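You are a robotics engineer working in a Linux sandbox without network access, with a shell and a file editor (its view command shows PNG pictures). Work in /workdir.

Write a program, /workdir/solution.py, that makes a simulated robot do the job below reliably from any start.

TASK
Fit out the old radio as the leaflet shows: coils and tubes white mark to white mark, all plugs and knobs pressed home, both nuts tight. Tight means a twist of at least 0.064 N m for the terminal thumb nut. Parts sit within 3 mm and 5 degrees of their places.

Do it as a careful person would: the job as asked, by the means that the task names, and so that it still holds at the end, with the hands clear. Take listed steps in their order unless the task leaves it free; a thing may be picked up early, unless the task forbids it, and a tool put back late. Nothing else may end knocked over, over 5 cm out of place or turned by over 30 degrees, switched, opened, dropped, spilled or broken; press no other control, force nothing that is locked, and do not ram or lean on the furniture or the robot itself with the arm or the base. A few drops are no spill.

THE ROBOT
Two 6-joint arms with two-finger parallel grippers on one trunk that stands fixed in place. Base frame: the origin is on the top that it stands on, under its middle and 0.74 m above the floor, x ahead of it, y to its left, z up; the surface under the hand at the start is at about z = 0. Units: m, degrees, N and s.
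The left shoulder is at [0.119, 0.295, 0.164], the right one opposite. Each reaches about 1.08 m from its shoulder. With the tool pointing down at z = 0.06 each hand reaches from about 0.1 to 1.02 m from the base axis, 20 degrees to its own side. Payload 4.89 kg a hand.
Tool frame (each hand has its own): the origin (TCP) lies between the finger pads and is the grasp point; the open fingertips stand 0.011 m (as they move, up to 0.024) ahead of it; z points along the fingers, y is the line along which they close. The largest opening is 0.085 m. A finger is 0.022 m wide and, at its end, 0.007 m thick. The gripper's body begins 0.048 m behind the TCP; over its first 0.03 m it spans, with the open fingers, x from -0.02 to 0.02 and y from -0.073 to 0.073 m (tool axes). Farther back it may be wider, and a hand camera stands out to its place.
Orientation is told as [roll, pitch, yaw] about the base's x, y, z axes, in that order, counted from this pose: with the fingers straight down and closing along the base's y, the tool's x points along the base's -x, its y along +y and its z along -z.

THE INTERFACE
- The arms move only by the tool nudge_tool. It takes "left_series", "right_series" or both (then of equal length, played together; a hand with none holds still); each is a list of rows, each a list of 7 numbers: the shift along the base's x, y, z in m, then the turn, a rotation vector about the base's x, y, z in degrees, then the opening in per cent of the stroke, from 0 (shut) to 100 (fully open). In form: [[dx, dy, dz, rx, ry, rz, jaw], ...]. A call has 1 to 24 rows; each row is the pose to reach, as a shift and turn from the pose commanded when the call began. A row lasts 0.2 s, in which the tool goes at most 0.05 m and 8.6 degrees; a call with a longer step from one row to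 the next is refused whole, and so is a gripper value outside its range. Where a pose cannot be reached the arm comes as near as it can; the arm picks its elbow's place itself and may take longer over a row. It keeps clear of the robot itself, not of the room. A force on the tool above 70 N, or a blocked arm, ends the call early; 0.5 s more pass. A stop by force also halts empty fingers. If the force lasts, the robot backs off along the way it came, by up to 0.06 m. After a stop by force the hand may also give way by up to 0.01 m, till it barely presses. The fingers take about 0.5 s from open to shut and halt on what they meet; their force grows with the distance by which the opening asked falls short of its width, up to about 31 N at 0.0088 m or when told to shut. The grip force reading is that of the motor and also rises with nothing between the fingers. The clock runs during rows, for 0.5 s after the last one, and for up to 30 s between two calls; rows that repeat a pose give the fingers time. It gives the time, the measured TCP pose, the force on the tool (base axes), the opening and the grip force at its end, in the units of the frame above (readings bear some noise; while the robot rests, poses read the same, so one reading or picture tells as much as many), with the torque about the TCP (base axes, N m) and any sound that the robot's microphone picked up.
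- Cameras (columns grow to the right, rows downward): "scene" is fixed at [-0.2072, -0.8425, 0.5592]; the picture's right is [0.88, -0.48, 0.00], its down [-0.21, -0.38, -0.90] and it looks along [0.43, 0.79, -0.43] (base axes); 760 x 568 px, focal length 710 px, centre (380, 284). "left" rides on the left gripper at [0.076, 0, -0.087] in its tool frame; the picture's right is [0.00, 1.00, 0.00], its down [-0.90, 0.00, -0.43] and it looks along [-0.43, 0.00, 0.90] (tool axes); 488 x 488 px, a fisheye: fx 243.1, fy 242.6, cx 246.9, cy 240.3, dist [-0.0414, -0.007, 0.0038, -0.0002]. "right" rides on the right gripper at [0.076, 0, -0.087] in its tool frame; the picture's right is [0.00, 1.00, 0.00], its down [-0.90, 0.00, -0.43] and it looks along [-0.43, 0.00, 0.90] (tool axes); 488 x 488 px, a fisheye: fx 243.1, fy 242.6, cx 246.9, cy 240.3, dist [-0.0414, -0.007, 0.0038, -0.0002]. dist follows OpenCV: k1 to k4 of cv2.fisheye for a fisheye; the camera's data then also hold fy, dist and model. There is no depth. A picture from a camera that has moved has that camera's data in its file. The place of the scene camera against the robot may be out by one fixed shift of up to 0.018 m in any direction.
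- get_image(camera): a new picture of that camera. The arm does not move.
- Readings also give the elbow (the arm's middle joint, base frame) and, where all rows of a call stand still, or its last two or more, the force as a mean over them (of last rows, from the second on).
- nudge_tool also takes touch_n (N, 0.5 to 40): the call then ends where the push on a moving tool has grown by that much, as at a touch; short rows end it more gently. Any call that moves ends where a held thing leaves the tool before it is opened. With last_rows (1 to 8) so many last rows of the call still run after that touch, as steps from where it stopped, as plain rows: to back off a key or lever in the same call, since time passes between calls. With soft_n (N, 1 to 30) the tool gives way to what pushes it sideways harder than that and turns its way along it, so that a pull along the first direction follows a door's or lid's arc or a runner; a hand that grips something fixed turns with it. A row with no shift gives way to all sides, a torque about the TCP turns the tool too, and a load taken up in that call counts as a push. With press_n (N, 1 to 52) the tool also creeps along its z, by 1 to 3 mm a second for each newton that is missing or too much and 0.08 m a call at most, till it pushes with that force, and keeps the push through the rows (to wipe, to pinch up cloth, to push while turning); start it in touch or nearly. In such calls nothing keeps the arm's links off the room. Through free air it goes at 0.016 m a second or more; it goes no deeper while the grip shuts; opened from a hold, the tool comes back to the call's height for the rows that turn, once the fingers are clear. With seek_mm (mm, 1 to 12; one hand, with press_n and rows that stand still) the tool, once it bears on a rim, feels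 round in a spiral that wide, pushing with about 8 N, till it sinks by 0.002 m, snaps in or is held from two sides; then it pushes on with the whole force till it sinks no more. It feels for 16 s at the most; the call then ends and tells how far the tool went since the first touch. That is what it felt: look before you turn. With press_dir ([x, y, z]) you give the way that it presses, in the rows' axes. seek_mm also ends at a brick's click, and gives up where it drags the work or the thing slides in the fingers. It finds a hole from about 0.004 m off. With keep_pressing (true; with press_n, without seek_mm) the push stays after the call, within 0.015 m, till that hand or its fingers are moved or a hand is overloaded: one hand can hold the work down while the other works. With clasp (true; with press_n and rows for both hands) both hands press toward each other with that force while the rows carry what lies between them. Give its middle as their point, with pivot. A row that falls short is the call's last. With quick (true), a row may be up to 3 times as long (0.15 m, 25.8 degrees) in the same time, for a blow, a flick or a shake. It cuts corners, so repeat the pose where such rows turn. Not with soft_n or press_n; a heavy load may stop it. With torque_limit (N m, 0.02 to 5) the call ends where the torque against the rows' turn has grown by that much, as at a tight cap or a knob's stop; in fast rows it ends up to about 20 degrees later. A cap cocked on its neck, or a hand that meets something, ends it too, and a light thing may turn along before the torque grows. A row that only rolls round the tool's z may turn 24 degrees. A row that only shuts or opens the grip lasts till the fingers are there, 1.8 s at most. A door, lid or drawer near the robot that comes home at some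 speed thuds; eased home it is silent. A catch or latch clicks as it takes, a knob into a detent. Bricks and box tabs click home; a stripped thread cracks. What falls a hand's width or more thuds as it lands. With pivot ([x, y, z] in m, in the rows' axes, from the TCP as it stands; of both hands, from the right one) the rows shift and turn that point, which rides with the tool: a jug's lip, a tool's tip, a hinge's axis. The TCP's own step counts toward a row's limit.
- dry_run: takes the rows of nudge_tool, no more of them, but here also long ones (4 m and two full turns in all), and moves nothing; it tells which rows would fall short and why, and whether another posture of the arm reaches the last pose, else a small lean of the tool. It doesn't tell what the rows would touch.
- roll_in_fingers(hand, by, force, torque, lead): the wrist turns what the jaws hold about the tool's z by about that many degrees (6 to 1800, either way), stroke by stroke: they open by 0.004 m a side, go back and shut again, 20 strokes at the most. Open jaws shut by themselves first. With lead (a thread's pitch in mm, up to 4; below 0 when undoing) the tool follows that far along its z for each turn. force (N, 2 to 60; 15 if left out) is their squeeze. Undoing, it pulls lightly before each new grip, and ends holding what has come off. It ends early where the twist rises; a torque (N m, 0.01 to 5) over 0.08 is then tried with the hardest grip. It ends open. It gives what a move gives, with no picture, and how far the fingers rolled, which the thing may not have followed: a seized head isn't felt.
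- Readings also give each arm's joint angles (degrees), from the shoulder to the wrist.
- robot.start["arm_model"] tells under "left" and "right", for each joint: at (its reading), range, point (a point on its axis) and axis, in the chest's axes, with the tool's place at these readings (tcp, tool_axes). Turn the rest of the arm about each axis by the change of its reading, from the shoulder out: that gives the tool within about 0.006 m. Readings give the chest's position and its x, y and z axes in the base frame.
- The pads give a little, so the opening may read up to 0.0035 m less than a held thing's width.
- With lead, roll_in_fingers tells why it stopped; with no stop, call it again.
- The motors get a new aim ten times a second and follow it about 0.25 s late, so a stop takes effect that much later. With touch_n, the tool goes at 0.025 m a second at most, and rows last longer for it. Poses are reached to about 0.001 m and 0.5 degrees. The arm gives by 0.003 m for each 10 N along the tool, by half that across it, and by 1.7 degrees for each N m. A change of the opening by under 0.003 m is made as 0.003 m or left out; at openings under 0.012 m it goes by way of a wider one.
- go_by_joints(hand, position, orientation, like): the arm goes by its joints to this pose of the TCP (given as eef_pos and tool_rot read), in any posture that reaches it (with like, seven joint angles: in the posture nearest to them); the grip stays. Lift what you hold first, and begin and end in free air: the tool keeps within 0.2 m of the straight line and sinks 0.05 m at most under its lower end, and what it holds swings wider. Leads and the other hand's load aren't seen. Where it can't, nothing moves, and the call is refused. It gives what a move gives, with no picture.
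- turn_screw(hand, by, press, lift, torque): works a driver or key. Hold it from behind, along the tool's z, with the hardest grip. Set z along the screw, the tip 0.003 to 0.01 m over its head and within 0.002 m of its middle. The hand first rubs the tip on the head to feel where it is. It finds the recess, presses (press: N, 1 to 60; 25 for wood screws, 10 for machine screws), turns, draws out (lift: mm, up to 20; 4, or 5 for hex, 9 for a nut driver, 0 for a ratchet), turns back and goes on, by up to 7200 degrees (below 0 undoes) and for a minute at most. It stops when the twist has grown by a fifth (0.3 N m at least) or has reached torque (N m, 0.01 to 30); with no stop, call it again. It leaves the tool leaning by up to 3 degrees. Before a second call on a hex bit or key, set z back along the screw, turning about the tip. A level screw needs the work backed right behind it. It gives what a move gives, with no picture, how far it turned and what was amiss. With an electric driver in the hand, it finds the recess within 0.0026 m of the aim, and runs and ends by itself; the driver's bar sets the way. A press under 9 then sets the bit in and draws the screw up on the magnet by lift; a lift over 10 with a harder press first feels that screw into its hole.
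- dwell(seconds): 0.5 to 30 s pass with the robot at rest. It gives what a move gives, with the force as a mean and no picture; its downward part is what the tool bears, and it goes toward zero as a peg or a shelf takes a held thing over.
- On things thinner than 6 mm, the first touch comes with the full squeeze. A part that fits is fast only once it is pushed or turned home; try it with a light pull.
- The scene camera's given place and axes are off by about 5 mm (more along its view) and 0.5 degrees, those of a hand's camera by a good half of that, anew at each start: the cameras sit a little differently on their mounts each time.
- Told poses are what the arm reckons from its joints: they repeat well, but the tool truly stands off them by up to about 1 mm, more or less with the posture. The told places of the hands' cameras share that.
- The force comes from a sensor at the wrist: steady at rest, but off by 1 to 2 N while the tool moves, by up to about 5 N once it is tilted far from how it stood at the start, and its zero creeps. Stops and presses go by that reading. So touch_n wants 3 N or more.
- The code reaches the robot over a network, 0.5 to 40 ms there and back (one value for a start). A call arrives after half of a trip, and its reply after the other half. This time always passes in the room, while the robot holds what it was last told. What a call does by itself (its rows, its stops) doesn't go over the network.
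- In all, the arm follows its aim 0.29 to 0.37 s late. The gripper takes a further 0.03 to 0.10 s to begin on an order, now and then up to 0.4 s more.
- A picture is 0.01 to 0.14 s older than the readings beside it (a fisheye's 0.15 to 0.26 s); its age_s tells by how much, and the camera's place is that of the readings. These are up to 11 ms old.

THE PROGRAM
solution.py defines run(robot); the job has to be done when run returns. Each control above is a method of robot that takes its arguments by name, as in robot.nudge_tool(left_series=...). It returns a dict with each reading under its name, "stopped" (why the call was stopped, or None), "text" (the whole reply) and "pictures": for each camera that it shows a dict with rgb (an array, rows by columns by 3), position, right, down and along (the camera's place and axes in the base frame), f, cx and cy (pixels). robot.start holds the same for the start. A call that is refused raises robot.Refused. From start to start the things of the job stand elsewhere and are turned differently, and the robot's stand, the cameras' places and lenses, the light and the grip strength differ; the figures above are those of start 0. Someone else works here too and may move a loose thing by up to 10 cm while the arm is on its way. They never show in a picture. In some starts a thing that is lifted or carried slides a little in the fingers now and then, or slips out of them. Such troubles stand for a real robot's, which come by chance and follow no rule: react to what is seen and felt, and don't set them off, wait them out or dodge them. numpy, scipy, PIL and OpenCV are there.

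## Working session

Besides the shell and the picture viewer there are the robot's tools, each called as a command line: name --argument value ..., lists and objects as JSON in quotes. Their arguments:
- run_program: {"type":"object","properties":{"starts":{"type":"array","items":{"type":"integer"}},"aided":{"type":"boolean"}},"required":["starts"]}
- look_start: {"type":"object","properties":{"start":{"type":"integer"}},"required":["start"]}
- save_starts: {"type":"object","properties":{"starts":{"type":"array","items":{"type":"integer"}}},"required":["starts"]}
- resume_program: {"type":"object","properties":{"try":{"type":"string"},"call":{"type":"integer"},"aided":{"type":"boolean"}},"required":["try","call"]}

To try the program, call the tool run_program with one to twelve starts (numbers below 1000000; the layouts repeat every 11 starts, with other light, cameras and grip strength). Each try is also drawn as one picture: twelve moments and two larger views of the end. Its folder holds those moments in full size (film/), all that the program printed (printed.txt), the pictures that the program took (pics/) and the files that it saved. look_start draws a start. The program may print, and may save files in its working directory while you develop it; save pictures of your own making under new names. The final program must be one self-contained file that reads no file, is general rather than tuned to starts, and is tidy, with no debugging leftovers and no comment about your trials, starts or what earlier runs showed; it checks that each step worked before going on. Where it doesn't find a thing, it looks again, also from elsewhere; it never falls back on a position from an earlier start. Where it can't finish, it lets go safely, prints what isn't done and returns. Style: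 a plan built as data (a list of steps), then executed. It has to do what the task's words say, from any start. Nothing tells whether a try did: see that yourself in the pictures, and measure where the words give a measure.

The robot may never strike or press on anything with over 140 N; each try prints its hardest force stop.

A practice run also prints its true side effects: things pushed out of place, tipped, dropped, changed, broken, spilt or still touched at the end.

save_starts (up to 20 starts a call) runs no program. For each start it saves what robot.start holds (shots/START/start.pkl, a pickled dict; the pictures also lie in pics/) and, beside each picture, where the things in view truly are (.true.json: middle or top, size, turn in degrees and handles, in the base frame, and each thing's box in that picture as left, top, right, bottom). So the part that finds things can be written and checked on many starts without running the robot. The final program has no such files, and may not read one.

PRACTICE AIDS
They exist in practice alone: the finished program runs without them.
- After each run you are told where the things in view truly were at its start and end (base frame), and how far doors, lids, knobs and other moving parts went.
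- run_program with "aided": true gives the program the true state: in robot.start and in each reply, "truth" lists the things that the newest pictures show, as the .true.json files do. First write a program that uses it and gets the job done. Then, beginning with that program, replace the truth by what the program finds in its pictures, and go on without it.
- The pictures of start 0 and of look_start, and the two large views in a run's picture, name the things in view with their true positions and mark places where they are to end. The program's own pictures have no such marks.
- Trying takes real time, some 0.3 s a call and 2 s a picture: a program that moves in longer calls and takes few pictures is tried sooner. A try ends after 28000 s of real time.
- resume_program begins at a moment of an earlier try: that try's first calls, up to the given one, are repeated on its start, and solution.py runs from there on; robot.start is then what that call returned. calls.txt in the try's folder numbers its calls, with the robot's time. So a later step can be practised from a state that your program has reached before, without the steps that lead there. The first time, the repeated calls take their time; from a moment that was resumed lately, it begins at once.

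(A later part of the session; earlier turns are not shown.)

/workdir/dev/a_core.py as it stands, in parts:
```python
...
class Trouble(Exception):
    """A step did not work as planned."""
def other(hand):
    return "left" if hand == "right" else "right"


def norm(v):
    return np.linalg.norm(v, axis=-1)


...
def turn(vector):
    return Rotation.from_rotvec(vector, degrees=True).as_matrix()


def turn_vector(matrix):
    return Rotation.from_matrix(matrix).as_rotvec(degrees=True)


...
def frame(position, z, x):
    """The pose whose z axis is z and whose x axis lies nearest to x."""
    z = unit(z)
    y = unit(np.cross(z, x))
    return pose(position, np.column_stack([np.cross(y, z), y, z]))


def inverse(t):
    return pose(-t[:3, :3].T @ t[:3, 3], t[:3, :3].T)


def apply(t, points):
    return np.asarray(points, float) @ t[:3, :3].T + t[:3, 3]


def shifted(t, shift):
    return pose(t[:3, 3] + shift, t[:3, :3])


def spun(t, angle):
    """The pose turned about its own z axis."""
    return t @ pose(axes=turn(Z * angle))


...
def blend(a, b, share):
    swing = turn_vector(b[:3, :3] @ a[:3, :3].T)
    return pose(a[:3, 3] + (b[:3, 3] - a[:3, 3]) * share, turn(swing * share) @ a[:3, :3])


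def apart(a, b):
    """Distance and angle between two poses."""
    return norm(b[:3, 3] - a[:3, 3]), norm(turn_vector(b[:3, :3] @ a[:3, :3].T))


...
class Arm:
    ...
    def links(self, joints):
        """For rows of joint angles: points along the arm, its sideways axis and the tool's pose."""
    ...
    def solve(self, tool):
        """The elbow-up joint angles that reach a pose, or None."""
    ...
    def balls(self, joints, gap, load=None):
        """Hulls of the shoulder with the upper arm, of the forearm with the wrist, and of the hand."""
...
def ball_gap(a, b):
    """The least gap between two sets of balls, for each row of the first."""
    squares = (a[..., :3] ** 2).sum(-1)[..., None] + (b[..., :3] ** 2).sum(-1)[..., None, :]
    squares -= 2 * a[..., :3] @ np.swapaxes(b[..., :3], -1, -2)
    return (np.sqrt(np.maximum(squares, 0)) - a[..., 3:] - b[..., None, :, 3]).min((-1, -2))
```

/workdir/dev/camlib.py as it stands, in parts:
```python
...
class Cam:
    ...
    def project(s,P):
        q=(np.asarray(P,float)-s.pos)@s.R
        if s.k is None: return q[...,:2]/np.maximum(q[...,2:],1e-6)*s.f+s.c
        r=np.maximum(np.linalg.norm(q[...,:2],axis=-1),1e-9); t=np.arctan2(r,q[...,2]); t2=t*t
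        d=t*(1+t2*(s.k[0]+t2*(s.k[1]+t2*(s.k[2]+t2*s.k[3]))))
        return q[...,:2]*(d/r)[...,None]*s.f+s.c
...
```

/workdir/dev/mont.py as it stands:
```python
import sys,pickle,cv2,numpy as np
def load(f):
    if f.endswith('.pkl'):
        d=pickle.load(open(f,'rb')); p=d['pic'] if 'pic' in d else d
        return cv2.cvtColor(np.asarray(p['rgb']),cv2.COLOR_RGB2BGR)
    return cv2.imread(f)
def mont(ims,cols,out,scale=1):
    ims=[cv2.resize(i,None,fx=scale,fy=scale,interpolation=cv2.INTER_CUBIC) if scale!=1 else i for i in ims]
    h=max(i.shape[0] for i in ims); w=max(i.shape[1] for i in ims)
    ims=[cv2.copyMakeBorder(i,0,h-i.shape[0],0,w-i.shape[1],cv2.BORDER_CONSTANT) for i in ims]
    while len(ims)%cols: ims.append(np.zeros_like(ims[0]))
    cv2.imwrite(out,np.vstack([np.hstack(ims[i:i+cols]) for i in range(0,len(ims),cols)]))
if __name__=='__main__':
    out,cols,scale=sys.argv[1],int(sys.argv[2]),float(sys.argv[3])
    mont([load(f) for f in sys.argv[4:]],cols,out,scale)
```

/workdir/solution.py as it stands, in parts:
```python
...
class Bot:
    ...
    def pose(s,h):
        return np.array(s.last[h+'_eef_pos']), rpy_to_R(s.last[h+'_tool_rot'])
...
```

```bash
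cd /workdir; cat > dev/b_motion.py <<'EOF'


# ---------------------------------------------------------------------------------------------
# The room as obstacles
# ---------------------------------------------------------------------------------------------

@dataclass
class Solid:
    """A box, or with round=True a cylinder about z, given by its middle and half sizes."""
    place: np.ndarray
    half: tuple
    round: bool = False

    def distance(self, points):
        local = (points - self.place[:3, 3]) @ self.place[:3, :3]
        if self.round:
            over = np.stack([norm(local[..., :2]) - self.half[0], abs(local[..., 2]) - self.half[2]], -1)
        else:
            over = abs(local) - self.half
        return norm(np.maximum(over, 0)) + np.minimum(over.max(-1), 0)


def solid_gap(solids, balls):
    gap = np.full(len(balls), np.inf)
    for solid in solids:
        gap = np.minimum(gap, (solid.distance(balls[..., :3]) - balls[..., 3]).min(-1))
    return gap


TRUNK = [Solid(pose((0, 0, 0.05)), (0.05, 0.05, 0.05), True),
         Solid(pose((-0.01, 0, 0.1)), (0.095, 0.035, 0.035)),
         Solid(frame((-0.125, 0, 0.61), (-0.25, 0, 0.97), X), (0.025, 0.025, 0.53), True)]


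class Room:
    """What the arms have to keep clear of: walls and named groups of solids."""

    def __init__(self):
        self.left_wall, self.back_wall = 0.66, 0.76
        self.solids = {}

    def gap(self, balls, without=()):
        walls = np.minimum(self.left_wall - balls[..., 1], self.back_wall - balls[..., 0])
        solids = [s for name, group in self.solids.items() if name not in without for s in group]
        return np.minimum((walls - balls[..., 3]).min(-1), solid_gap(solids + TRUNK, balls))


# ---------------------------------------------------------------------------------------------
# Moving
# ---------------------------------------------------------------------------------------------

ROW_SHIFT, ROW_TURN, CALL_ROWS = 0.042, 7.5, 22
PARKING = [np.array([pan, lift, bend, lift + bend, 90.0, 0.0])
           for pan in (-10, 15, 40, 65, 90) for lift, bend in ((0, 90), (0, 60), (-20, 100), (10, 40))]


class Body:
    """The two arms: what they read, where they may go, and the calls that move them."""

    def __init__(self, robot, room):
        self.robot, self.room, self.state = robot, room, robot.start
        self.arms = {hand: Arm(hand, robot.start) for hand in HANDS}
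        self.aim = {hand: self.tool(hand) for hand in HANDS}
        self.jaw = {hand: self.gap(hand) for hand in HANDS}
        self.load = dict.fromkeys(HANDS)

    def tool(self, hand):
        axes = Rotation.from_euler("xyz", self.state[hand + "_tool_rot"], degrees=True).as_matrix()
        return pose(self.state[hand + "_eef_pos"], axes @ DOWN)

    def joints(self, hand):
        return np.delete(self.state[hand + "_joint angles"], 2)

    def gap(self, hand):
        return self.state[hand + "_finger_gap"]

    def force(self, hand):
        return np.array(self.state[hand + "_force"])

    def hull(self, hand, joints=None, gap=None):
        joints = self.joints(hand) if joints is None else joints
        return self.arms[hand].balls(joints, self.gap(hand) if gap is None else gap, self.load[hand])

    def clearance(self, hand, joints, gap=None, without=()):
        """For rows of joint angles: how far the arm keeps from the room and from itself."""
        near, far, tool = self.hull(hand, joints, gap)
        outer = np.concatenate([far, tool], 1)
        arm = np.minimum(self.room.gap(np.concatenate([near[:, 6:], far], 1)),
                         (far[..., 2] - far[..., 3]).min(-1))
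        own = ball_gap(outer[:, 10:], near[:, :-7])
        return np.minimum(np.minimum(arm, own) - 0.008, self.room.gap(tool, without))

    def spacing(self, hand, joints, others=None, gap=None):
        """For rows of joint angles: how far the arm keeps from the other one."""
        return ball_gap(np.concatenate(self.hull(hand, joints, gap), 1),
                        np.concatenate(self.hull(other(hand), others), 1))

    def stump_spacing(self, hand, joints, gap=None):
        """The same for that part of the other arm which cannot be moved away."""
        return ball_gap(np.concatenate(self.hull(hand, joints, gap), 1), self.hull(other(hand))[0][:, :6])

    def room_to_move(self, hand, joints):
        tool = self.hull(hand, joints)[2]
        above = (tool[..., 2] - tool[..., 3]).min(-1)
        return np.minimum(np.minimum(self.clearance(hand, joints), above), self.spacing(hand, joints) - 0.01)

    def track(self, hand, poses):
        """Joint angles along straight lines through the poses, or None where the arm cannot follow."""
        dense = list(poses[:1])
        for a, b in zip(poses, poses[1:]):
            shift, angle = apart(a, b)
            count = int(max(shift / 0.012, angle / 6)) + 1
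            dense += [blend(a, b, (i + 1) / count) for i in range(count)]
        joints = [self.arms[hand].solve(p) for p in dense]
        if any(q is None for q in joints) or abs(np.diff(joints, axis=0)).max(initial=0) > 40:
            return None
        return np.array(joints)

    def call(self, name, **arguments):
        try:
            self.state = getattr(self.robot, name)(**arguments)
        except self.robot.Refused as reason:
            raise Trouble(f"{name} was refused: {reason}") from reason
        return self.state["stopped"]

    def follow(self, hand, poses, **options):
        """Play poses as rows; returns why the motion was stopped, if it was."""
        for first in range(0, len(poses), CALL_ROWS):
            base, rows = self.aim[hand], []
            for target in poses[first:first + CALL_ROWS]:
                swing = turn_vector(target[:3, :3] @ base[:3, :3].T)
                opening = np.clip(100 * self.jaw[hand] / STROKE, 0, 100)
                rows.append([float(v) for v in (*(target[:3, 3] - base[:3, 3]), *swing, opening)])
            stopped = self.call("nudge_tool", **{hand + "_series": rows}, **options)
            self.aim[hand] = self.tool(hand) if stopped or "press_n" in options else target
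            if stopped:
                return stopped
        return None

    def slide(self, hand, target, speed=0.1, **options):
        """A straight move; returns why it was stopped, if it was."""
        start = self.aim[hand]
        shift, angle = apart(start, target)
        count = int(max(shift / min(0.2 * speed, ROW_SHIFT), angle / ROW_TURN)) + 1
        return self.follow(hand, [blend(start, target, (i + 1) / count) for i in range(count)], **options)

    def glide(self, hand, target, speed=0.1):
        """A straight move that is expected to meet nothing."""
        stopped = self.slide(hand, target, speed)
        if stopped:
            raise Trouble(f"the {hand} hand was {stopped}")

    def rest(self, hand, rows=2, **options):
        return self.follow(hand, [self.aim[hand]] * rows, **options)

    def grip(self, hand, gap):
        self.jaw[hand] = gap
        self.rest(hand, 4)

    def route(self, hand, goal):
        """Joint angles to pass through on a free way to the goal, or None."""
        arm, start = self.arms[hand], self.joints(hand)
        nodes = [start, goal]
        for end in (start, goal):
            tool = arm.tool(end)
            for back, rise in ((0.04, 0), (0, 0.05), (0, 0.12), (0.1, 0.05), (0, 0.22)):
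                nodes.append(arm.solve(shifted(tool, rise * Z - back * tool[:3, 2])))
        for pan, (lift, bend) in itertools.product((-20, 5, 30, 55, 80), ((-15, 115), (10, 95), (0, 70))):
            nodes += [np.array([pan, lift, bend, lift + bend, 90, end[5]]) for end in (start, goal)]
        nodes = np.array([q for q in nodes if q is not None])
        slack = self.room_to_move(hand, nodes)
        need = np.minimum(0.02, slack - 0.002)
        keep = (slack > 0.02) | (np.arange(len(nodes)) < 2) | (slack > slack[:2].min() + 0.005)
        nodes, need = nodes[keep], need[keep]
        cost = norm((nodes[:, None] - nodes[None]) * [1, 1, 0.8, 0.4, 0.4, 0.2]) + 8
        checked = set()
        while True:
            total, before = np.full(len(nodes), np.inf), np.zeros(len(nodes), int)
            total[0] = 0
            for _ in range(5):
                ways = total[:, None] + cost
                better = ways.min(0) < total
                total[better], before[better] = ways.min(0)[better], ways.argmin(0)[better]
            if np.isinf(total[1]):
                return None
            way = [1]
            while way[0] != 0:
                way.insert(0, before[way[0]])
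            legs = [leg for leg in zip(way, way[1:]) if leg not in checked]
            if not legs:
                return nodes[way]
            i, j = legs[0]
            checked.add((i, j))
            count = int(norm((nodes[j] - nodes[i]) * [1, 1, 1, 0.5, 0.5, 0.2]) / 1.5) + 3
            steps = np.linspace(nodes[i], nodes[j], count)
            tcp = arm.links(steps)[2][:, :3, 3]
            allowed = np.minimum(need[i] + 0.2 * norm(tcp - tcp[0]), need[j] + 0.2 * norm(tcp - tcp[-1]))
            if np.any(self.room_to_move(hand, steps) < np.minimum(allowed, 0.02)):
                cost[i, j] = np.inf

    def drive(self, hand, way):
        """Go through joint angles, starting and ending gently."""
        dense = np.vstack([np.linspace(a, b, 80) for a, b in zip(way, way[1:])])
        tools = self.arms[hand].links(dense)[2]
        spin = Rotation.from_matrix(tools[1:, :3, :3] @ tools[:-1, :3, :3].transpose(0, 2, 1)).magnitude()
        effort = np.max([norm(np.diff(tools[:, :3, 3], axis=0)) / ROW_SHIFT, np.degrees(spin) / ROW_TURN,
                         abs(np.diff(dense, axis=0)).max(1) / 9], 0)
        effort = np.concatenate([[0], np.cumsum(effort)])
        count = int(effort[-1]) + 2
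        pace = np.array([0.5] + [1.0] * (count - 1) + [0.5])
        marks = np.cumsum(pace) / pace.sum() * effort[-1]
        joints = np.column_stack([np.interp(marks, effort, column) for column in dense.T])
        stopped = self.follow(hand, list(self.arms[hand].links(joints)[2]))
        if stopped:
            raise Trouble(f"the {hand} arm was {stopped}")
        if apart(self.tool(hand), self.aim[hand])[0] > 0.01:
            self.aim[hand] = self.tool(hand)
            raise Trouble(f"the {hand} arm fell short of its aim")

    def make_way(self, hand, joints, gap=None):
        """Park the other arm so that this one has room at the given rows of joint angles."""
        idle = other(hand)
        present = self.spacing(hand, joints, gap=gap).min()
        wanted = min(0.05, self.stump_spacing(hand, joints, gap).min() - 0.003)
        if present >= wanted:
            return True
        now = self.joints(idle)
        spots = [np.append(spot[:5], now[5]) for spot in PARKING]
        spots = [(min(self.spacing(hand, joints, spot, gap).min(), wanted), spot) for spot in spots
                 if self.room_to_move(idle, spot)[0] > 0.015]
        for space, spot in sorted(spots, key=lambda s: norm(s[1] - now) - 5000 * s[0]):
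            way = self.route(idle, spot) if space > max(present, 0.005) else None
            if way is not None:
                self.drive(idle, way)
                return True
        return present > 0.005

    def travel(self, hand, target, then=None):
        """A planned move through free air; `then` holds joint angles that are to be free as well."""
        goal = self.arms[hand].solve(target)
        if goal is None:
            raise Trouble(f"the {hand} hand cannot reach {target[:3, 3].round(3)}")
        needed = np.atleast_2d(goal) if then is None else np.vstack([goal, then])
        way = self.route(hand, goal) if self.make_way(hand, needed) else None
        if way is None and self.make_way(hand, np.vstack([np.linspace(self.joints(hand), goal, 15), needed])):
            way = self.route(hand, goal)
        if way is None:
            raise Trouble(f"the {hand} arm finds no free way to {target[:3, 3].round(3)}")
        self.drive(hand, way)
EOF
cat > dev/x_util.py <<'EOF'

import pickle, time
def truth_room(robot):
    room=Room(); things={}
    for t in robot.start['truth']:
        things.setdefault(t['name'],[])
        if not any(u['centre']==t['centre'] for u in things[t['name']]): things[t['name']].append(t)
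    for n,ts in things.items():
        for i,t in enumerate(ts):
            c=np.array(t['centre']); R=turn(Z*t['yaw']); s=np.array(t['size'])
            if n=='leaflet':
                T=pose((c[0],c[1],0),R)@pose((0,-0.0965,0),turn(X*60))
                room.solids[n]=[Solid(T@pose((0,0.153,-0.04)),(0.21,0.153,0.04))]
            elif t['tilt']>45:
                room.solids[f'{n}{i}']=[Solid(pose(c,R@turn(X*90)),s/2,True)]
            else: room.solids[f'{n}{i}']=[Solid(pose(c,R),s/2)]
    return room,things
def snap(b,h,name,**extra):
    b.rest(h,1)
    r=b.robot.get_image(camera=h)
    pickle.dump({'pic':r['pictures'][h],'hand':h,'tool':{k:b.tool(k) for k in HANDS},'gap':{k:b.gap(k) for k in HANDS},'truth':r.get('truth'),**extra},open(f'{name}.pkl','wb'))
    return r
def viewing(target,dist,az,tilt,roll=0):
    """tool pose whose camera looks at target; az: where the camera stands, tilt from vertical"""
    back=turn(Z*az)@turn(Y*tilt)@Z
    cam=frame(np.asarray(target)+back*dist,-back,turn(Z*az)@-Y)
    cam=spun(cam,roll)@pose(axes=turn(X*-10))
    return cam@inverse(CAMERA_MOUNT)
def show(b,h,tag=''):
    s=b.state; d,a=apart(b.aim[h],b.tool(h))
    print(tag,h,'t',s['time_s'],'pos',s[h+'_eef_pos'],'rot',s[h+'_tool_rot'],'F',s[h+'_force'],'T',s[h+'_wrist_torque'],'gap',s[h+'_finger_gap'],s[h+'_grip_force'],'err',((b.tool(h)-b.aim[h])[:3,3]*1000).round(1),round(a,2),s['stopped'] or '',flush=True)
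EOF
cat > dev/e1.py <<'EOF'

def run(robot):
    t0=time.time()
    room,things=truth_room(robot); b=Body(robot,room)
    rad=things['breadboard radio'][0]; RT=pose((*rad['centre'][:2],0),turn(Z*rad['yaw']))
    k=0
    def tryview(h,tgt,dist,az,tilt,name):
        T=viewing(tgt,dist,az,tilt); q=b.arms[h].solve(T)
        if q is None or b.clearance(h,q)[0]<0.012 or b.stump_spacing(h,q)[0]<0.02 or (b.hull(h,q)[2][0,:,2]).min()<0.015: print('skip',name); return
        try: b.travel(h,T)
        except Trouble as e: print(e); return
        snap(b,h,name); show(b,h,name)
    for h in ['right','left']:
        for j,(u,az,tilt,d) in enumerate([(-0.1,180,10,0.19),(0,180,10,0.19),(0.1,180,10,0.19),(0,90,10,0.22),(0,0,10,0.2),(0,-90,10,0.22),(0.1,0,45,0.17),(0,0,45,0.17),(-0.1,0,45,0.17),(0.12,90,50,0.17),(-0.12,-90,50,0.17)]):
            tryview(h,apply(RT,(u,0,0.03)),d,az,tilt,f'rad_{h}_{j}')
    print('wall',time.time()-t0,'sim',b.state['time_s'])
    for n,h in [('red radio coil','right'),('filament knob','right'),('terminal thumb nut','right'),('tuning dial','left'),('green radio coil','left')]:
        t=things[n][0]
        for j,(az,tilt) in enumerate([(180,10),(90,50),(0,40),(-90,50)]):
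            tryview(h,t['centre'],0.135,az,tilt,f'{n.split()[0]}_{j}')
    print('wall',time.time()-t0,'sim',b.state['time_s'])
EOF
cat > mk.sh <<'EOF'
#!/bin/bash
# usage: mk.sh experiment.py
cd /workdir; cat dev/[a-d]_*.py dev/x_util.py dev/$1 > solution.py
EOF
chmod +x mk.sh; ./mk.sh e1.py; python3 - <<'EOF'
import sys; sys.path.insert(0,'/workdir')
from solution import *
for az,t in [(180,10),(180,25.4),(0,45)]:
    T=viewing((0.3,0,0),0.2,az,t); print(T.round(3)); print((T@CAMERA_MOUNT).round(3))
EOF
```

```text
[[-0.996  0.    -0.094  0.333]
 [ 0.     1.     0.    -0.   ]
 [ 0.094  0.    -0.996  0.103]
 [ 0.     0.     0.     1.   ]]
[[ 0.     0.94   0.342  0.265]
 [ 1.    -0.    -0.     0.   ]
 [ 0.     0.342 -0.94   0.197]
 [ 0.     0.     0.     1.   ]]
[[-0.985  0.     0.174  0.304]
 [ 0.     1.    -0.    -0.   ]
 [-0.174  0.    -0.985  0.108]
 [ 0.     0.     0.     1.   ]]
[[ 0.     0.815  0.579  0.214]
 [ 1.    -0.    -0.     0.   ]
 [ 0.     0.579 -0.815  0.181]
 [ 0.     0.     0.     1.   ]]
[[ 0.869  0.    -0.494  0.332]
 [ 0.    -1.     0.     0.   ]
 [-0.494  0.    -0.869  0.103]
 [ 0.     0.     0.     1.   ]]
[[ 0.    -0.574 -0.819  0.441]
 [-1.     0.     0.     0.   ]
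 [ 0.     0.819 -0.574  0.141]
 [ 0.     0.     0.     1.   ]]
```

run_program --starts '[6]' --aided true

```text
start 6: the program ran to its end; ended at 212 s after 119 calls; force stops 0; side effects: none; picture: runs/005_start6/film.png
truly, at the start (base frame, m): breadboard radio middle [0.288, 0.026, 0.033], turned -88.0 degrees; green radio coil middle [0.136, 0.286, 0.017], turned 155.0 degrees; red radio coil middle [0.429, 0.171, 0.017], turned 152.0 degrees; detector tube middle [0.428, 0.067, 0.017], turned 169.0 degrees; amplifier tube middle [0.344, 0.476, 0.017], turned 119.0 degrees; amplifier tube middle [0.485, 0.402, 0.017], turned -39.0 degrees; amplifier tube middle [0.444, 0.284, 0.017], turned -41.0 degrees; tuning dial middle [0.234, -0.389, 0.013], turned -70.0 degrees; tuning dial middle [0.407, -0.354, 0.013], turned 8.0 degrees; filament knob middle [0.474, -0.23, 0.013], turned 29.0 degrees; terminal thumb nut middle [0.486, -0.06, 0.006], turned 106.0 degrees; terminal thumb nut middle [0.395, -0.201, 0.006], turned 85.0 degrees; leaflet middle [0.62, 0.066, 0.133], turned -89.0 degrees; tube holder middle [0.333, 0.355, 0.01], turned -90.0 degrees
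truly, at the end (base frame, m): breadboard radio middle [0.288, 0.026, 0.033], turned -88.0 degrees; green radio coil middle [0.136, 0.286, 0.017], turned 155.0 degrees; red radio coil middle [0.429, 0.171, 0.017], turned 152.0 degrees; detector tube middle [0.428, 0.067, 0.017], turned 169.0 degrees; amplifier tube middle [0.344, 0.476, 0.017], turned 119.0 degrees; amplifier tube middle [0.485, 0.402, 0.017], turned -39.0 degrees; amplifier tube middle [0.444, 0.284, 0.017], turned -41.0 degrees; tuning dial middle [0.234, -0.389, 0.013], turned -70.0 degrees; tuning dial middle [0.407, -0.354, 0.013], turned 8.0 degrees; filament knob middle [0.474, -0.23, 0.013], turned 29.0 degrees; terminal thumb nut middle [0.486, -0.06, 0.006], turned 106.0 degrees; terminal thumb nut middle [0.395, -0.201, 0.006], turned 85.0 degrees; tube holder middle [0.333, 0.355, 0.01], turned -90.0 degrees
.5, 0.7] T [-0.08, -0.09, 0.08] gap 0.0853 0.0 err [-0.7  0.2 -0.1] 0.13 
rad_left_8 left t 107.0 pos [0.2954, 0.1257, 0.1115] rot [0.0, -29.7, 179.9] F [0.1, 1.2, 2.4] T [-0.15, -0.17, 0.13] gap 0.0853 0.2 err [-0.2 -0.2 -0.6] 0.13 
rad_left_9 left t 111.9 pos [0.2919, -0.0752, 0.1104] rot [0.0, -34.5, -89.9] F [0.2, -0.4, -1.4] T [-0.1, 0.01, 0.01] gap 0.0853 0.0 err [-0.3  0.5 -0.5] 0.16 
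rad_left_10 left t 120.4 pos [0.2836, 0.1277, 0.111] rot [0.2, -34.6, 89.9] F [-1.3, 1.2, 1.8] T [-0.29, -0.16, -0.05] gap 0.0853 0.1 err [-0.2  0.   0.1] 0.17 
wall 136.72295117378235 sim 120.4
red_0 right t 127.5 pos [0.4729, 0.1712, 0.0561] rot [0.2, 5.4, 0.2] F [0.0, -0.5, 0.6] T [0.06, -0.01, -0.01] gap 0.0853 0.0 err [-0.2  0.2 -0.1] 0.27 
skip red_1
red_2 right t 135.5 pos [0.4105, 0.1713, 0.0726] rot [0.0, -24.4, -179.8] F [0.8, -0.6, 1.9] T [0.05, -0.04, -0.06] gap 0.0853 0.0 err [ 0.1  0.3 -0.4] 0.3 
skip red_3
filament_0 right t 143.8 pos [0.5182, -0.2295, 0.0521] rot [0.1, 5.4, 0.0] F [0.0, -0.2, 0.5] T [-0.01, 0.0, -0.03] gap 0.0853 0.0 err [ 0.1  0.5 -0.1] 0.1 
filament_1 right t 148.6 pos [0.4741, -0.2386, 0.0711] rot [-0.3, -34.6, -89.9] F [0.9, 0.6, -0.9] T [-0.17, 0.08, -0.08] gap 0.0853 0.1 err [ 0.1 -0.  -0.3] 0.26 
skip filament_2
filament_3 right t 157.3 pos [0.4738, -0.2214, 0.0712] rot [0.2, -34.7, 89.9] F [0.1, -0.6, 0.9] T [-0.01, 0.05, -0.01] gap 0.0853 0.0 err [-0.2  0.  -0.2] 0.18 
skip terminal_0
terminal_1 right t 166.4 pos [0.4863, -0.0686, 0.0644] rot [-0.2, -34.7, -89.7] F [1.3, 0.9, -0.3] T [-0.16, 0.11, -0.08] gap 0.0853 0.0 err [ 0.3 -0.   0. ] 0.26 
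skip terminal_2
terminal_3 right t 175.1 pos [0.4859, -0.0508, 0.0647] rot [0.0, -34.6, 90.0] F [0.1, -0.4, 0.8] T [-0.03, 0.05, 0.0] gap 0.0853 0.1 err [-0.1  0.6  0.3] 0.02 
tuning_0 left t 186.9 pos [0.2777, -0.3883, 0.0518] rot [-0.2, 5.3, 0.0] F [-0.6, 1.3, 0.8] T [-0.19, -0.09, 0.03] gap 0.0853 0.2 err [-0.4  0.7 -0.4] 0.21 
tuning_1 left t 194.2 pos [0.2339, -0.3972, 0.071] rot [-0.2, -34.6, -89.6] F [-0.4, 0.1, -0.7] T [-0.08, -0.05, 0.05] gap 0.0853 0.0 err [-0.1  0.4 -0.4] 0.33 
tuning_2 left t 201.3 pos [0.2151, -0.3886, 0.0687] rot [0.2, -24.6, 179.7] F [-0.7, 2.3, 2.7] T [-0.31, -0.25, 0.18] gap 0.0853 0.1 err [-0.3  0.4 -0.3] 0.28 
skip tuning_3
skip green_0
skip green_1
skip green_2
green_3 left t 211.7 pos [0.1351, 0.2951, 0.0754] rot [0.0, -34.5, 89.9] F [-1.4, 1.4, 1.6] T [-0.31, -0.18, -0.08] gap 0.0853 0.0 err [-0.9  0.5  0. ] 0.16 
wall 238.78972554206848 sim 211.7
```

```bash
cd /workdir; python3 - <<'EOF'
import sys,glob,os; sys.path.insert(0,'/workdir/dev')
from mont import *
d='/workdir/runs/005_start6/'
fs=[f for f in [d+f'rad_right_{j}.pkl' for j in range(11)] if os.path.exists(f)]; print(fs)
mont([load(f)[0:360] for f in fs],4,'/workdir/pics/m1.png',1.0)
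fs=sorted(f for f in glob.glob(d+'*.pkl') if 'rad_' not in f); print(fs)
mont([load(f)[110:290,150:345] for f in fs],4,'/workdir/pics/m2.png',2.4)
EOF
```

```text
['/workdir/runs/005_start6/rad_right_0.pkl', '/workdir/runs/005_start6/rad_right_1.pkl', '/workdir/runs/005_start6/rad_right_2.pkl', '/workdir/runs/005_start6/rad_right_3.pkl', '/workdir/runs/005_start6/rad_right_4.pkl', '/workdir/runs/005_start6/rad_right_5.pkl', '/workdir/runs/005_start6/rad_right_6.pkl', '/workdir/runs/005_start6/rad_right_7.pkl', '/workdir/runs/005_start6/rad_right_8.pkl', '/workdir/runs/005_start6/rad_right_9.pkl', '/workdir/runs/005_start6/rad_right_10.pkl']
['/workdir/runs/005_start6/filament_0.pkl', '/workdir/runs/005_start6/filament_1.pkl', '/workdir/runs/005_start6/filament_3.pkl', '/workdir/runs/005_start6/green_3.pkl', '/workdir/runs/005_start6/red_0.pkl', '/workdir/runs/005_start6/red_2.pkl', '/workdir/runs/005_start6/terminal_1.pkl', '/workdir/runs/005_start6/terminal_3.pkl', '/workdir/runs/005_start6/tuning_0.pkl', '/workdir/runs/005_start6/tuning_1.pkl', '/workdir/runs/005_start6/tuning_2.pkl']
```

View /workdir/pics/m1.png

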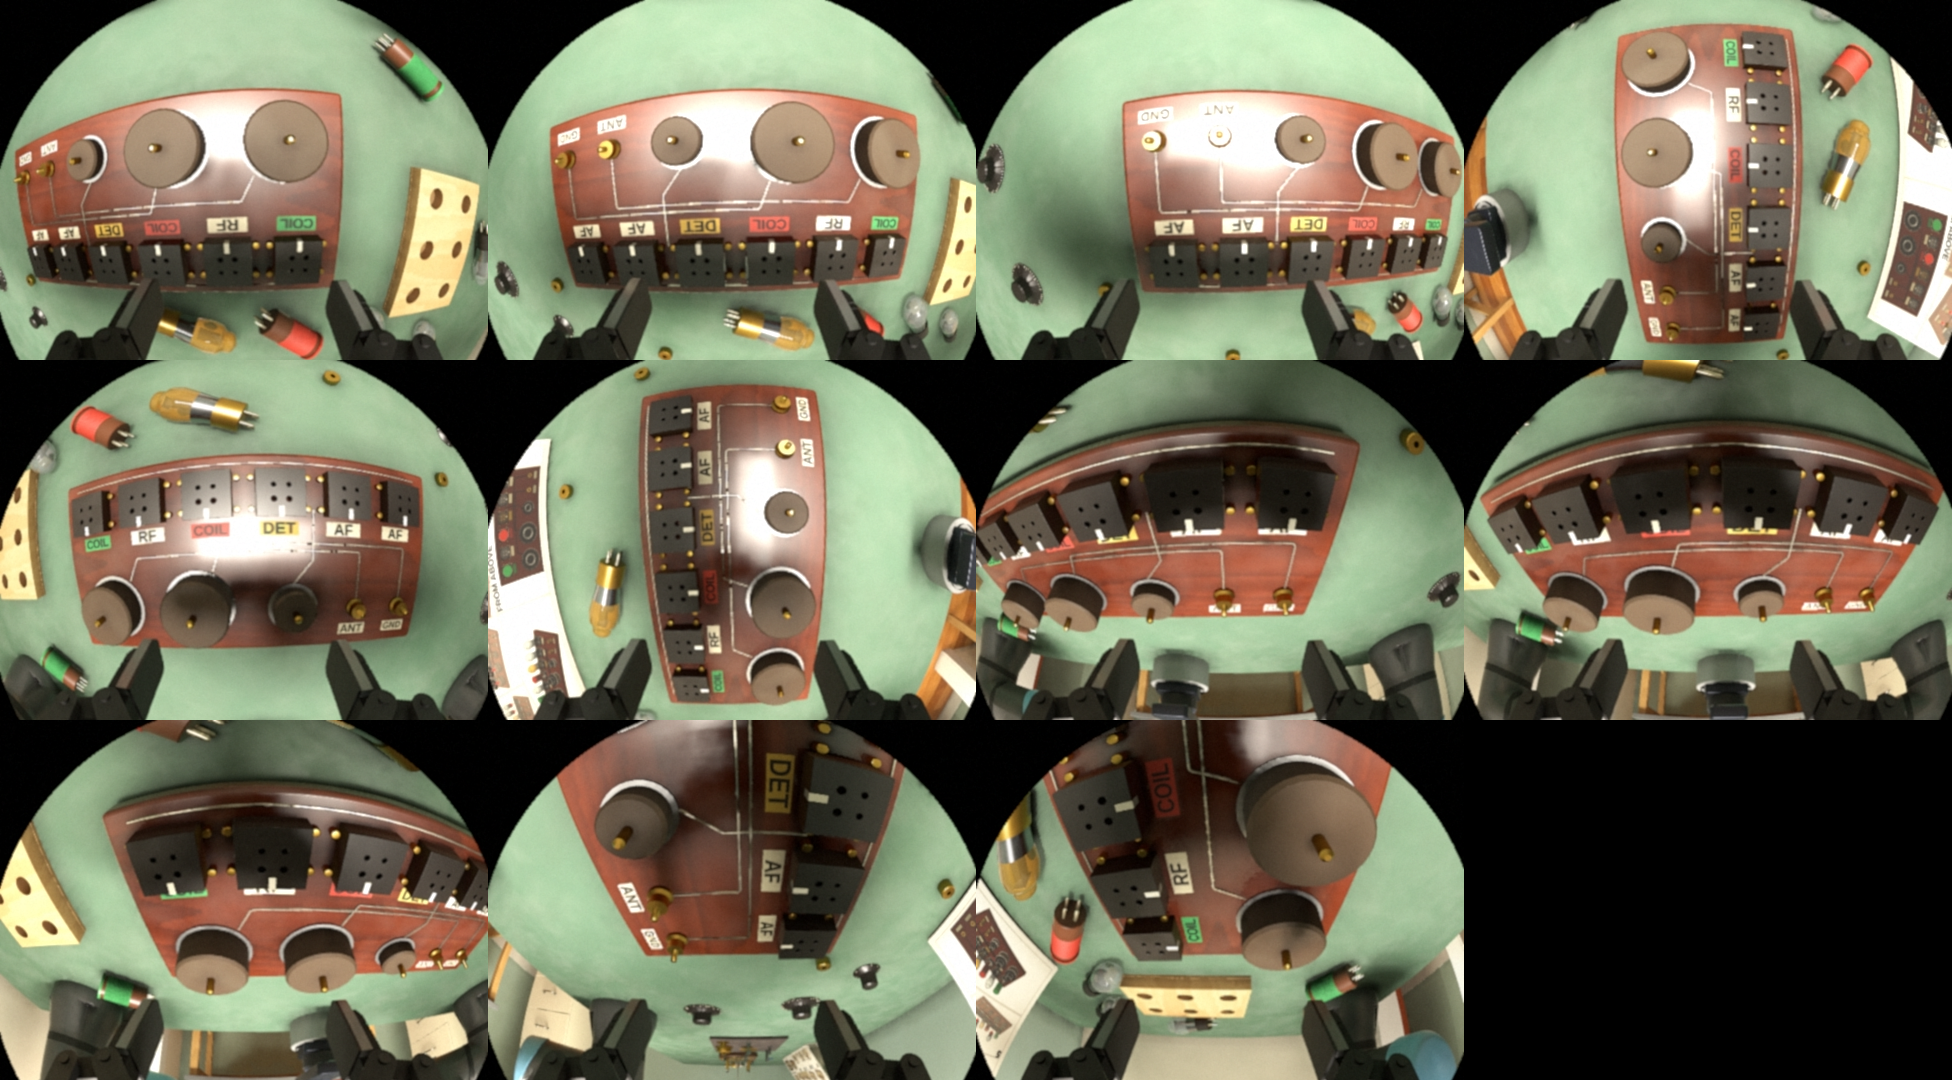

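View /workdir/pics/m2.png

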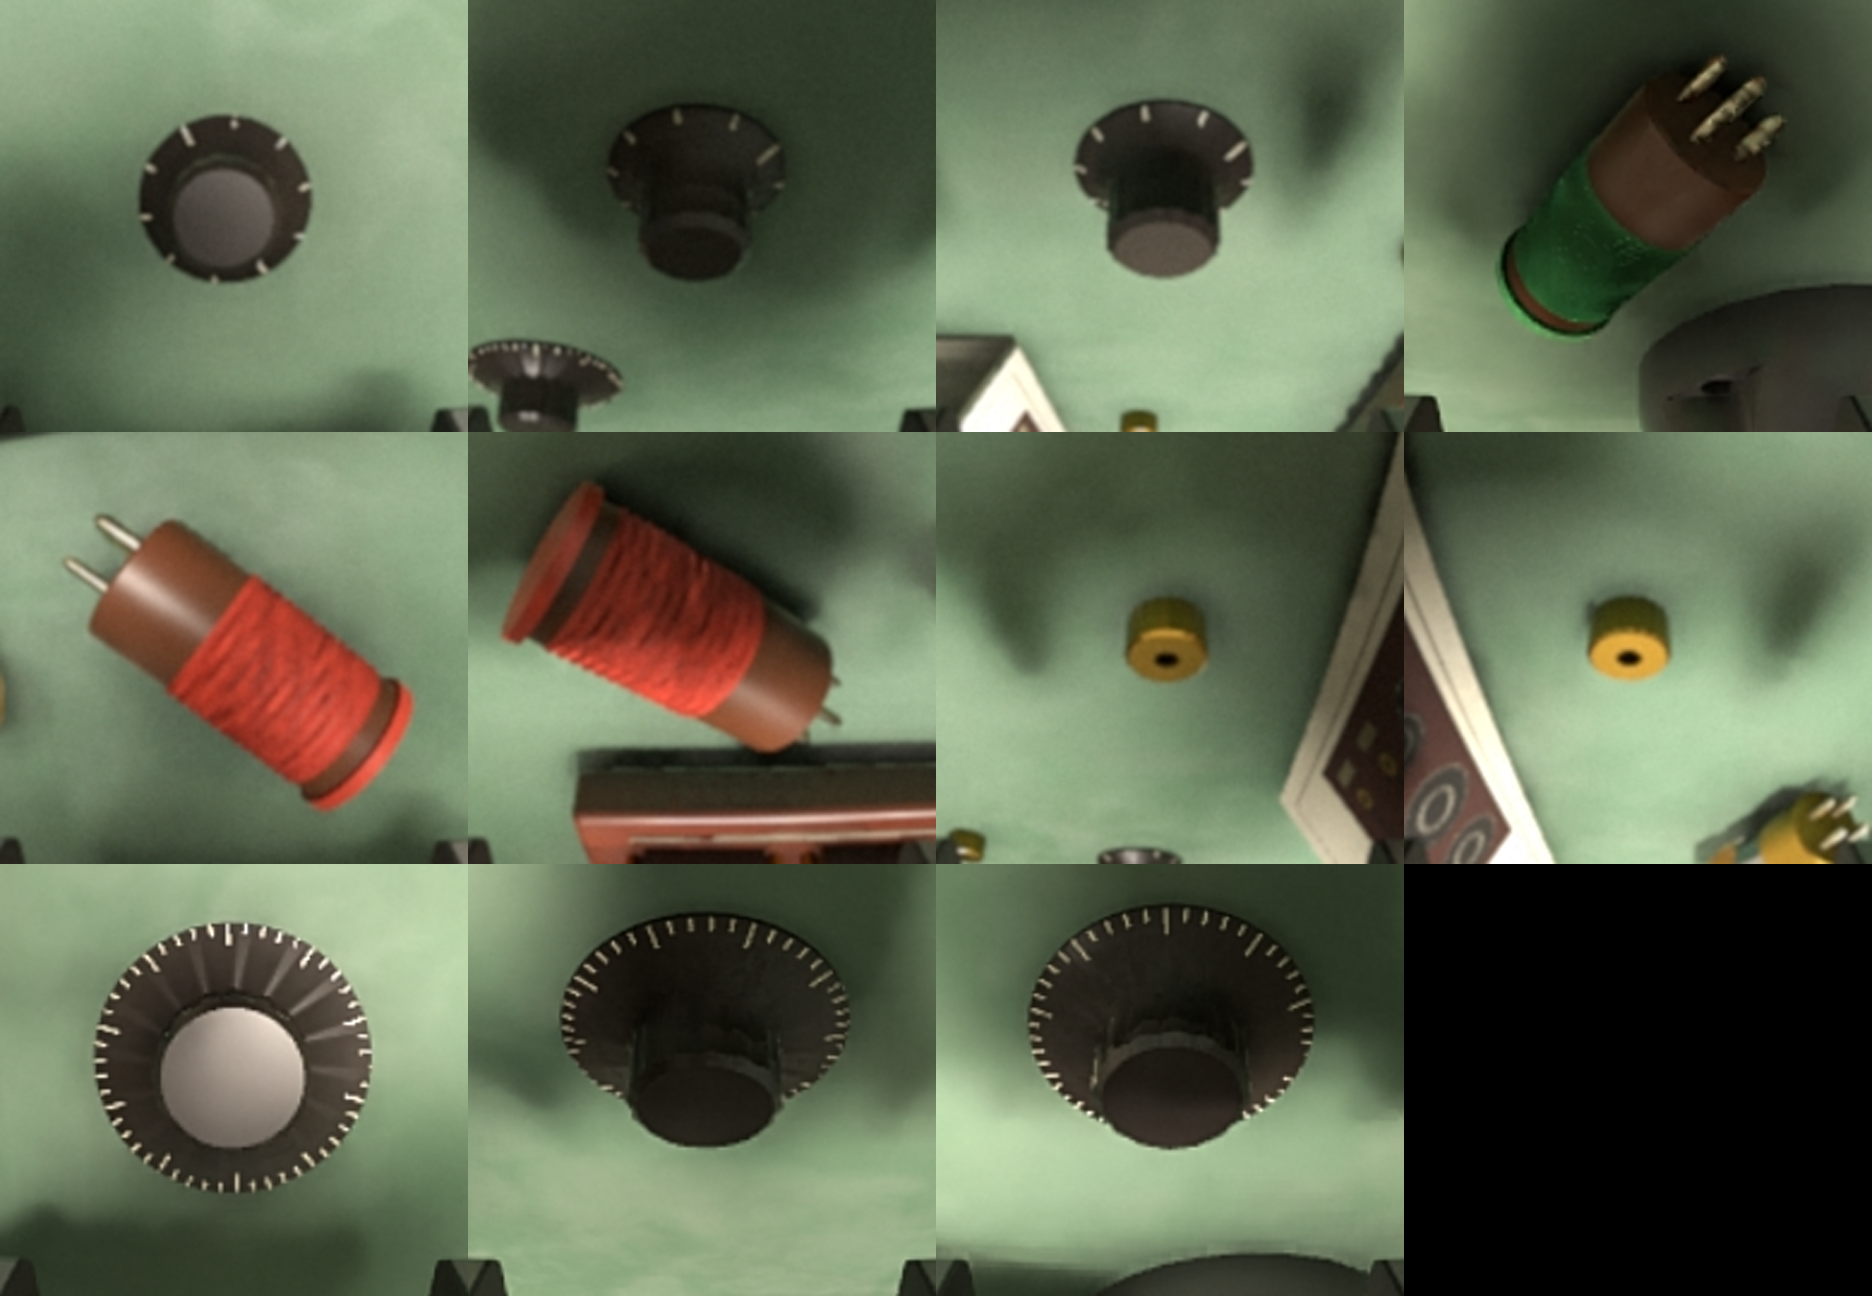

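```bash
cd /workdir; python3 - <<'EOF'
import sys,glob,os; sys.path.insert(0,'/workdir/dev')
from mont import *; from camlib import *; from a_core import *
d='/workdir/runs/005_start6/'
RT=pose((0.288,0.026,0),turn(Z*-88))
# told mount
Ms=[]
for f in glob.glob(d+'*.pkl'):
    D=pickle.load(open(f,'rb')); c=Cam(D['pic']); M=inverse(D['tool'][D['hand']])@pose(c.pos,c.R); Ms.append(np.r_[M[:3,3],turn_vector(M[:3,:3]@CAMERA_MOUNT[:3,:3].T)])
print(np.mean(Ms,0).round(5),np.std(Ms,0).round(5))
def orth(name,z,res=0.00025):
    c=Cam(pickle.load(open(d+name+'.pkl','rb'))['pic'])
    v,u=np.meshgrid(np.arange(0.095,-0.095,-res),np.arange(-0.19,0.19,res),indexing='ij')
    uv=c.project(apply(RT,np.stack([u,v,np.full_like(u,z)],-1))).astype(np.float32)
    o=cv2.remap(c.rgb,uv[...,0],uv[...,1],cv2.INTER_CUBIC)[...,::-1].copy()
    return o
def grid(o,res=0.00025):
    for k in range(-18,19,2):
        x=int(round((k/100+0.19)/res)); cv2.line(o,(x,0),(x,12),(255,0,0)); cv2.putText(o,str(k*10),(x-12,24),0,0.4,(255,0,0))
    for k in range(-8,9,2):
        y=int(round((0.095-k/100)/res)); cv2.line(o,(0,y),(12,y),(255,0,0)); cv2.putText(o,str(k*10),(14,y+4),0,0.4,(255,0,0))
    return o
names=[f'rad_right_{j}' for j in range(6)]
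mont([grid(np.median([orth(n,z) for n in names],0).astype(np.uint8)) for z in (0.02,0.036)],1,'/workdir/pics/m1.png')
EOF
```

```text
[ 7.6220e-02  1.0000e-05 -8.6940e-02  1.3940e-02 -1.0629e-01  4.1880e-02] [0.00038 0.00047 0.00019 0.06278 0.06255 0.04142]
```

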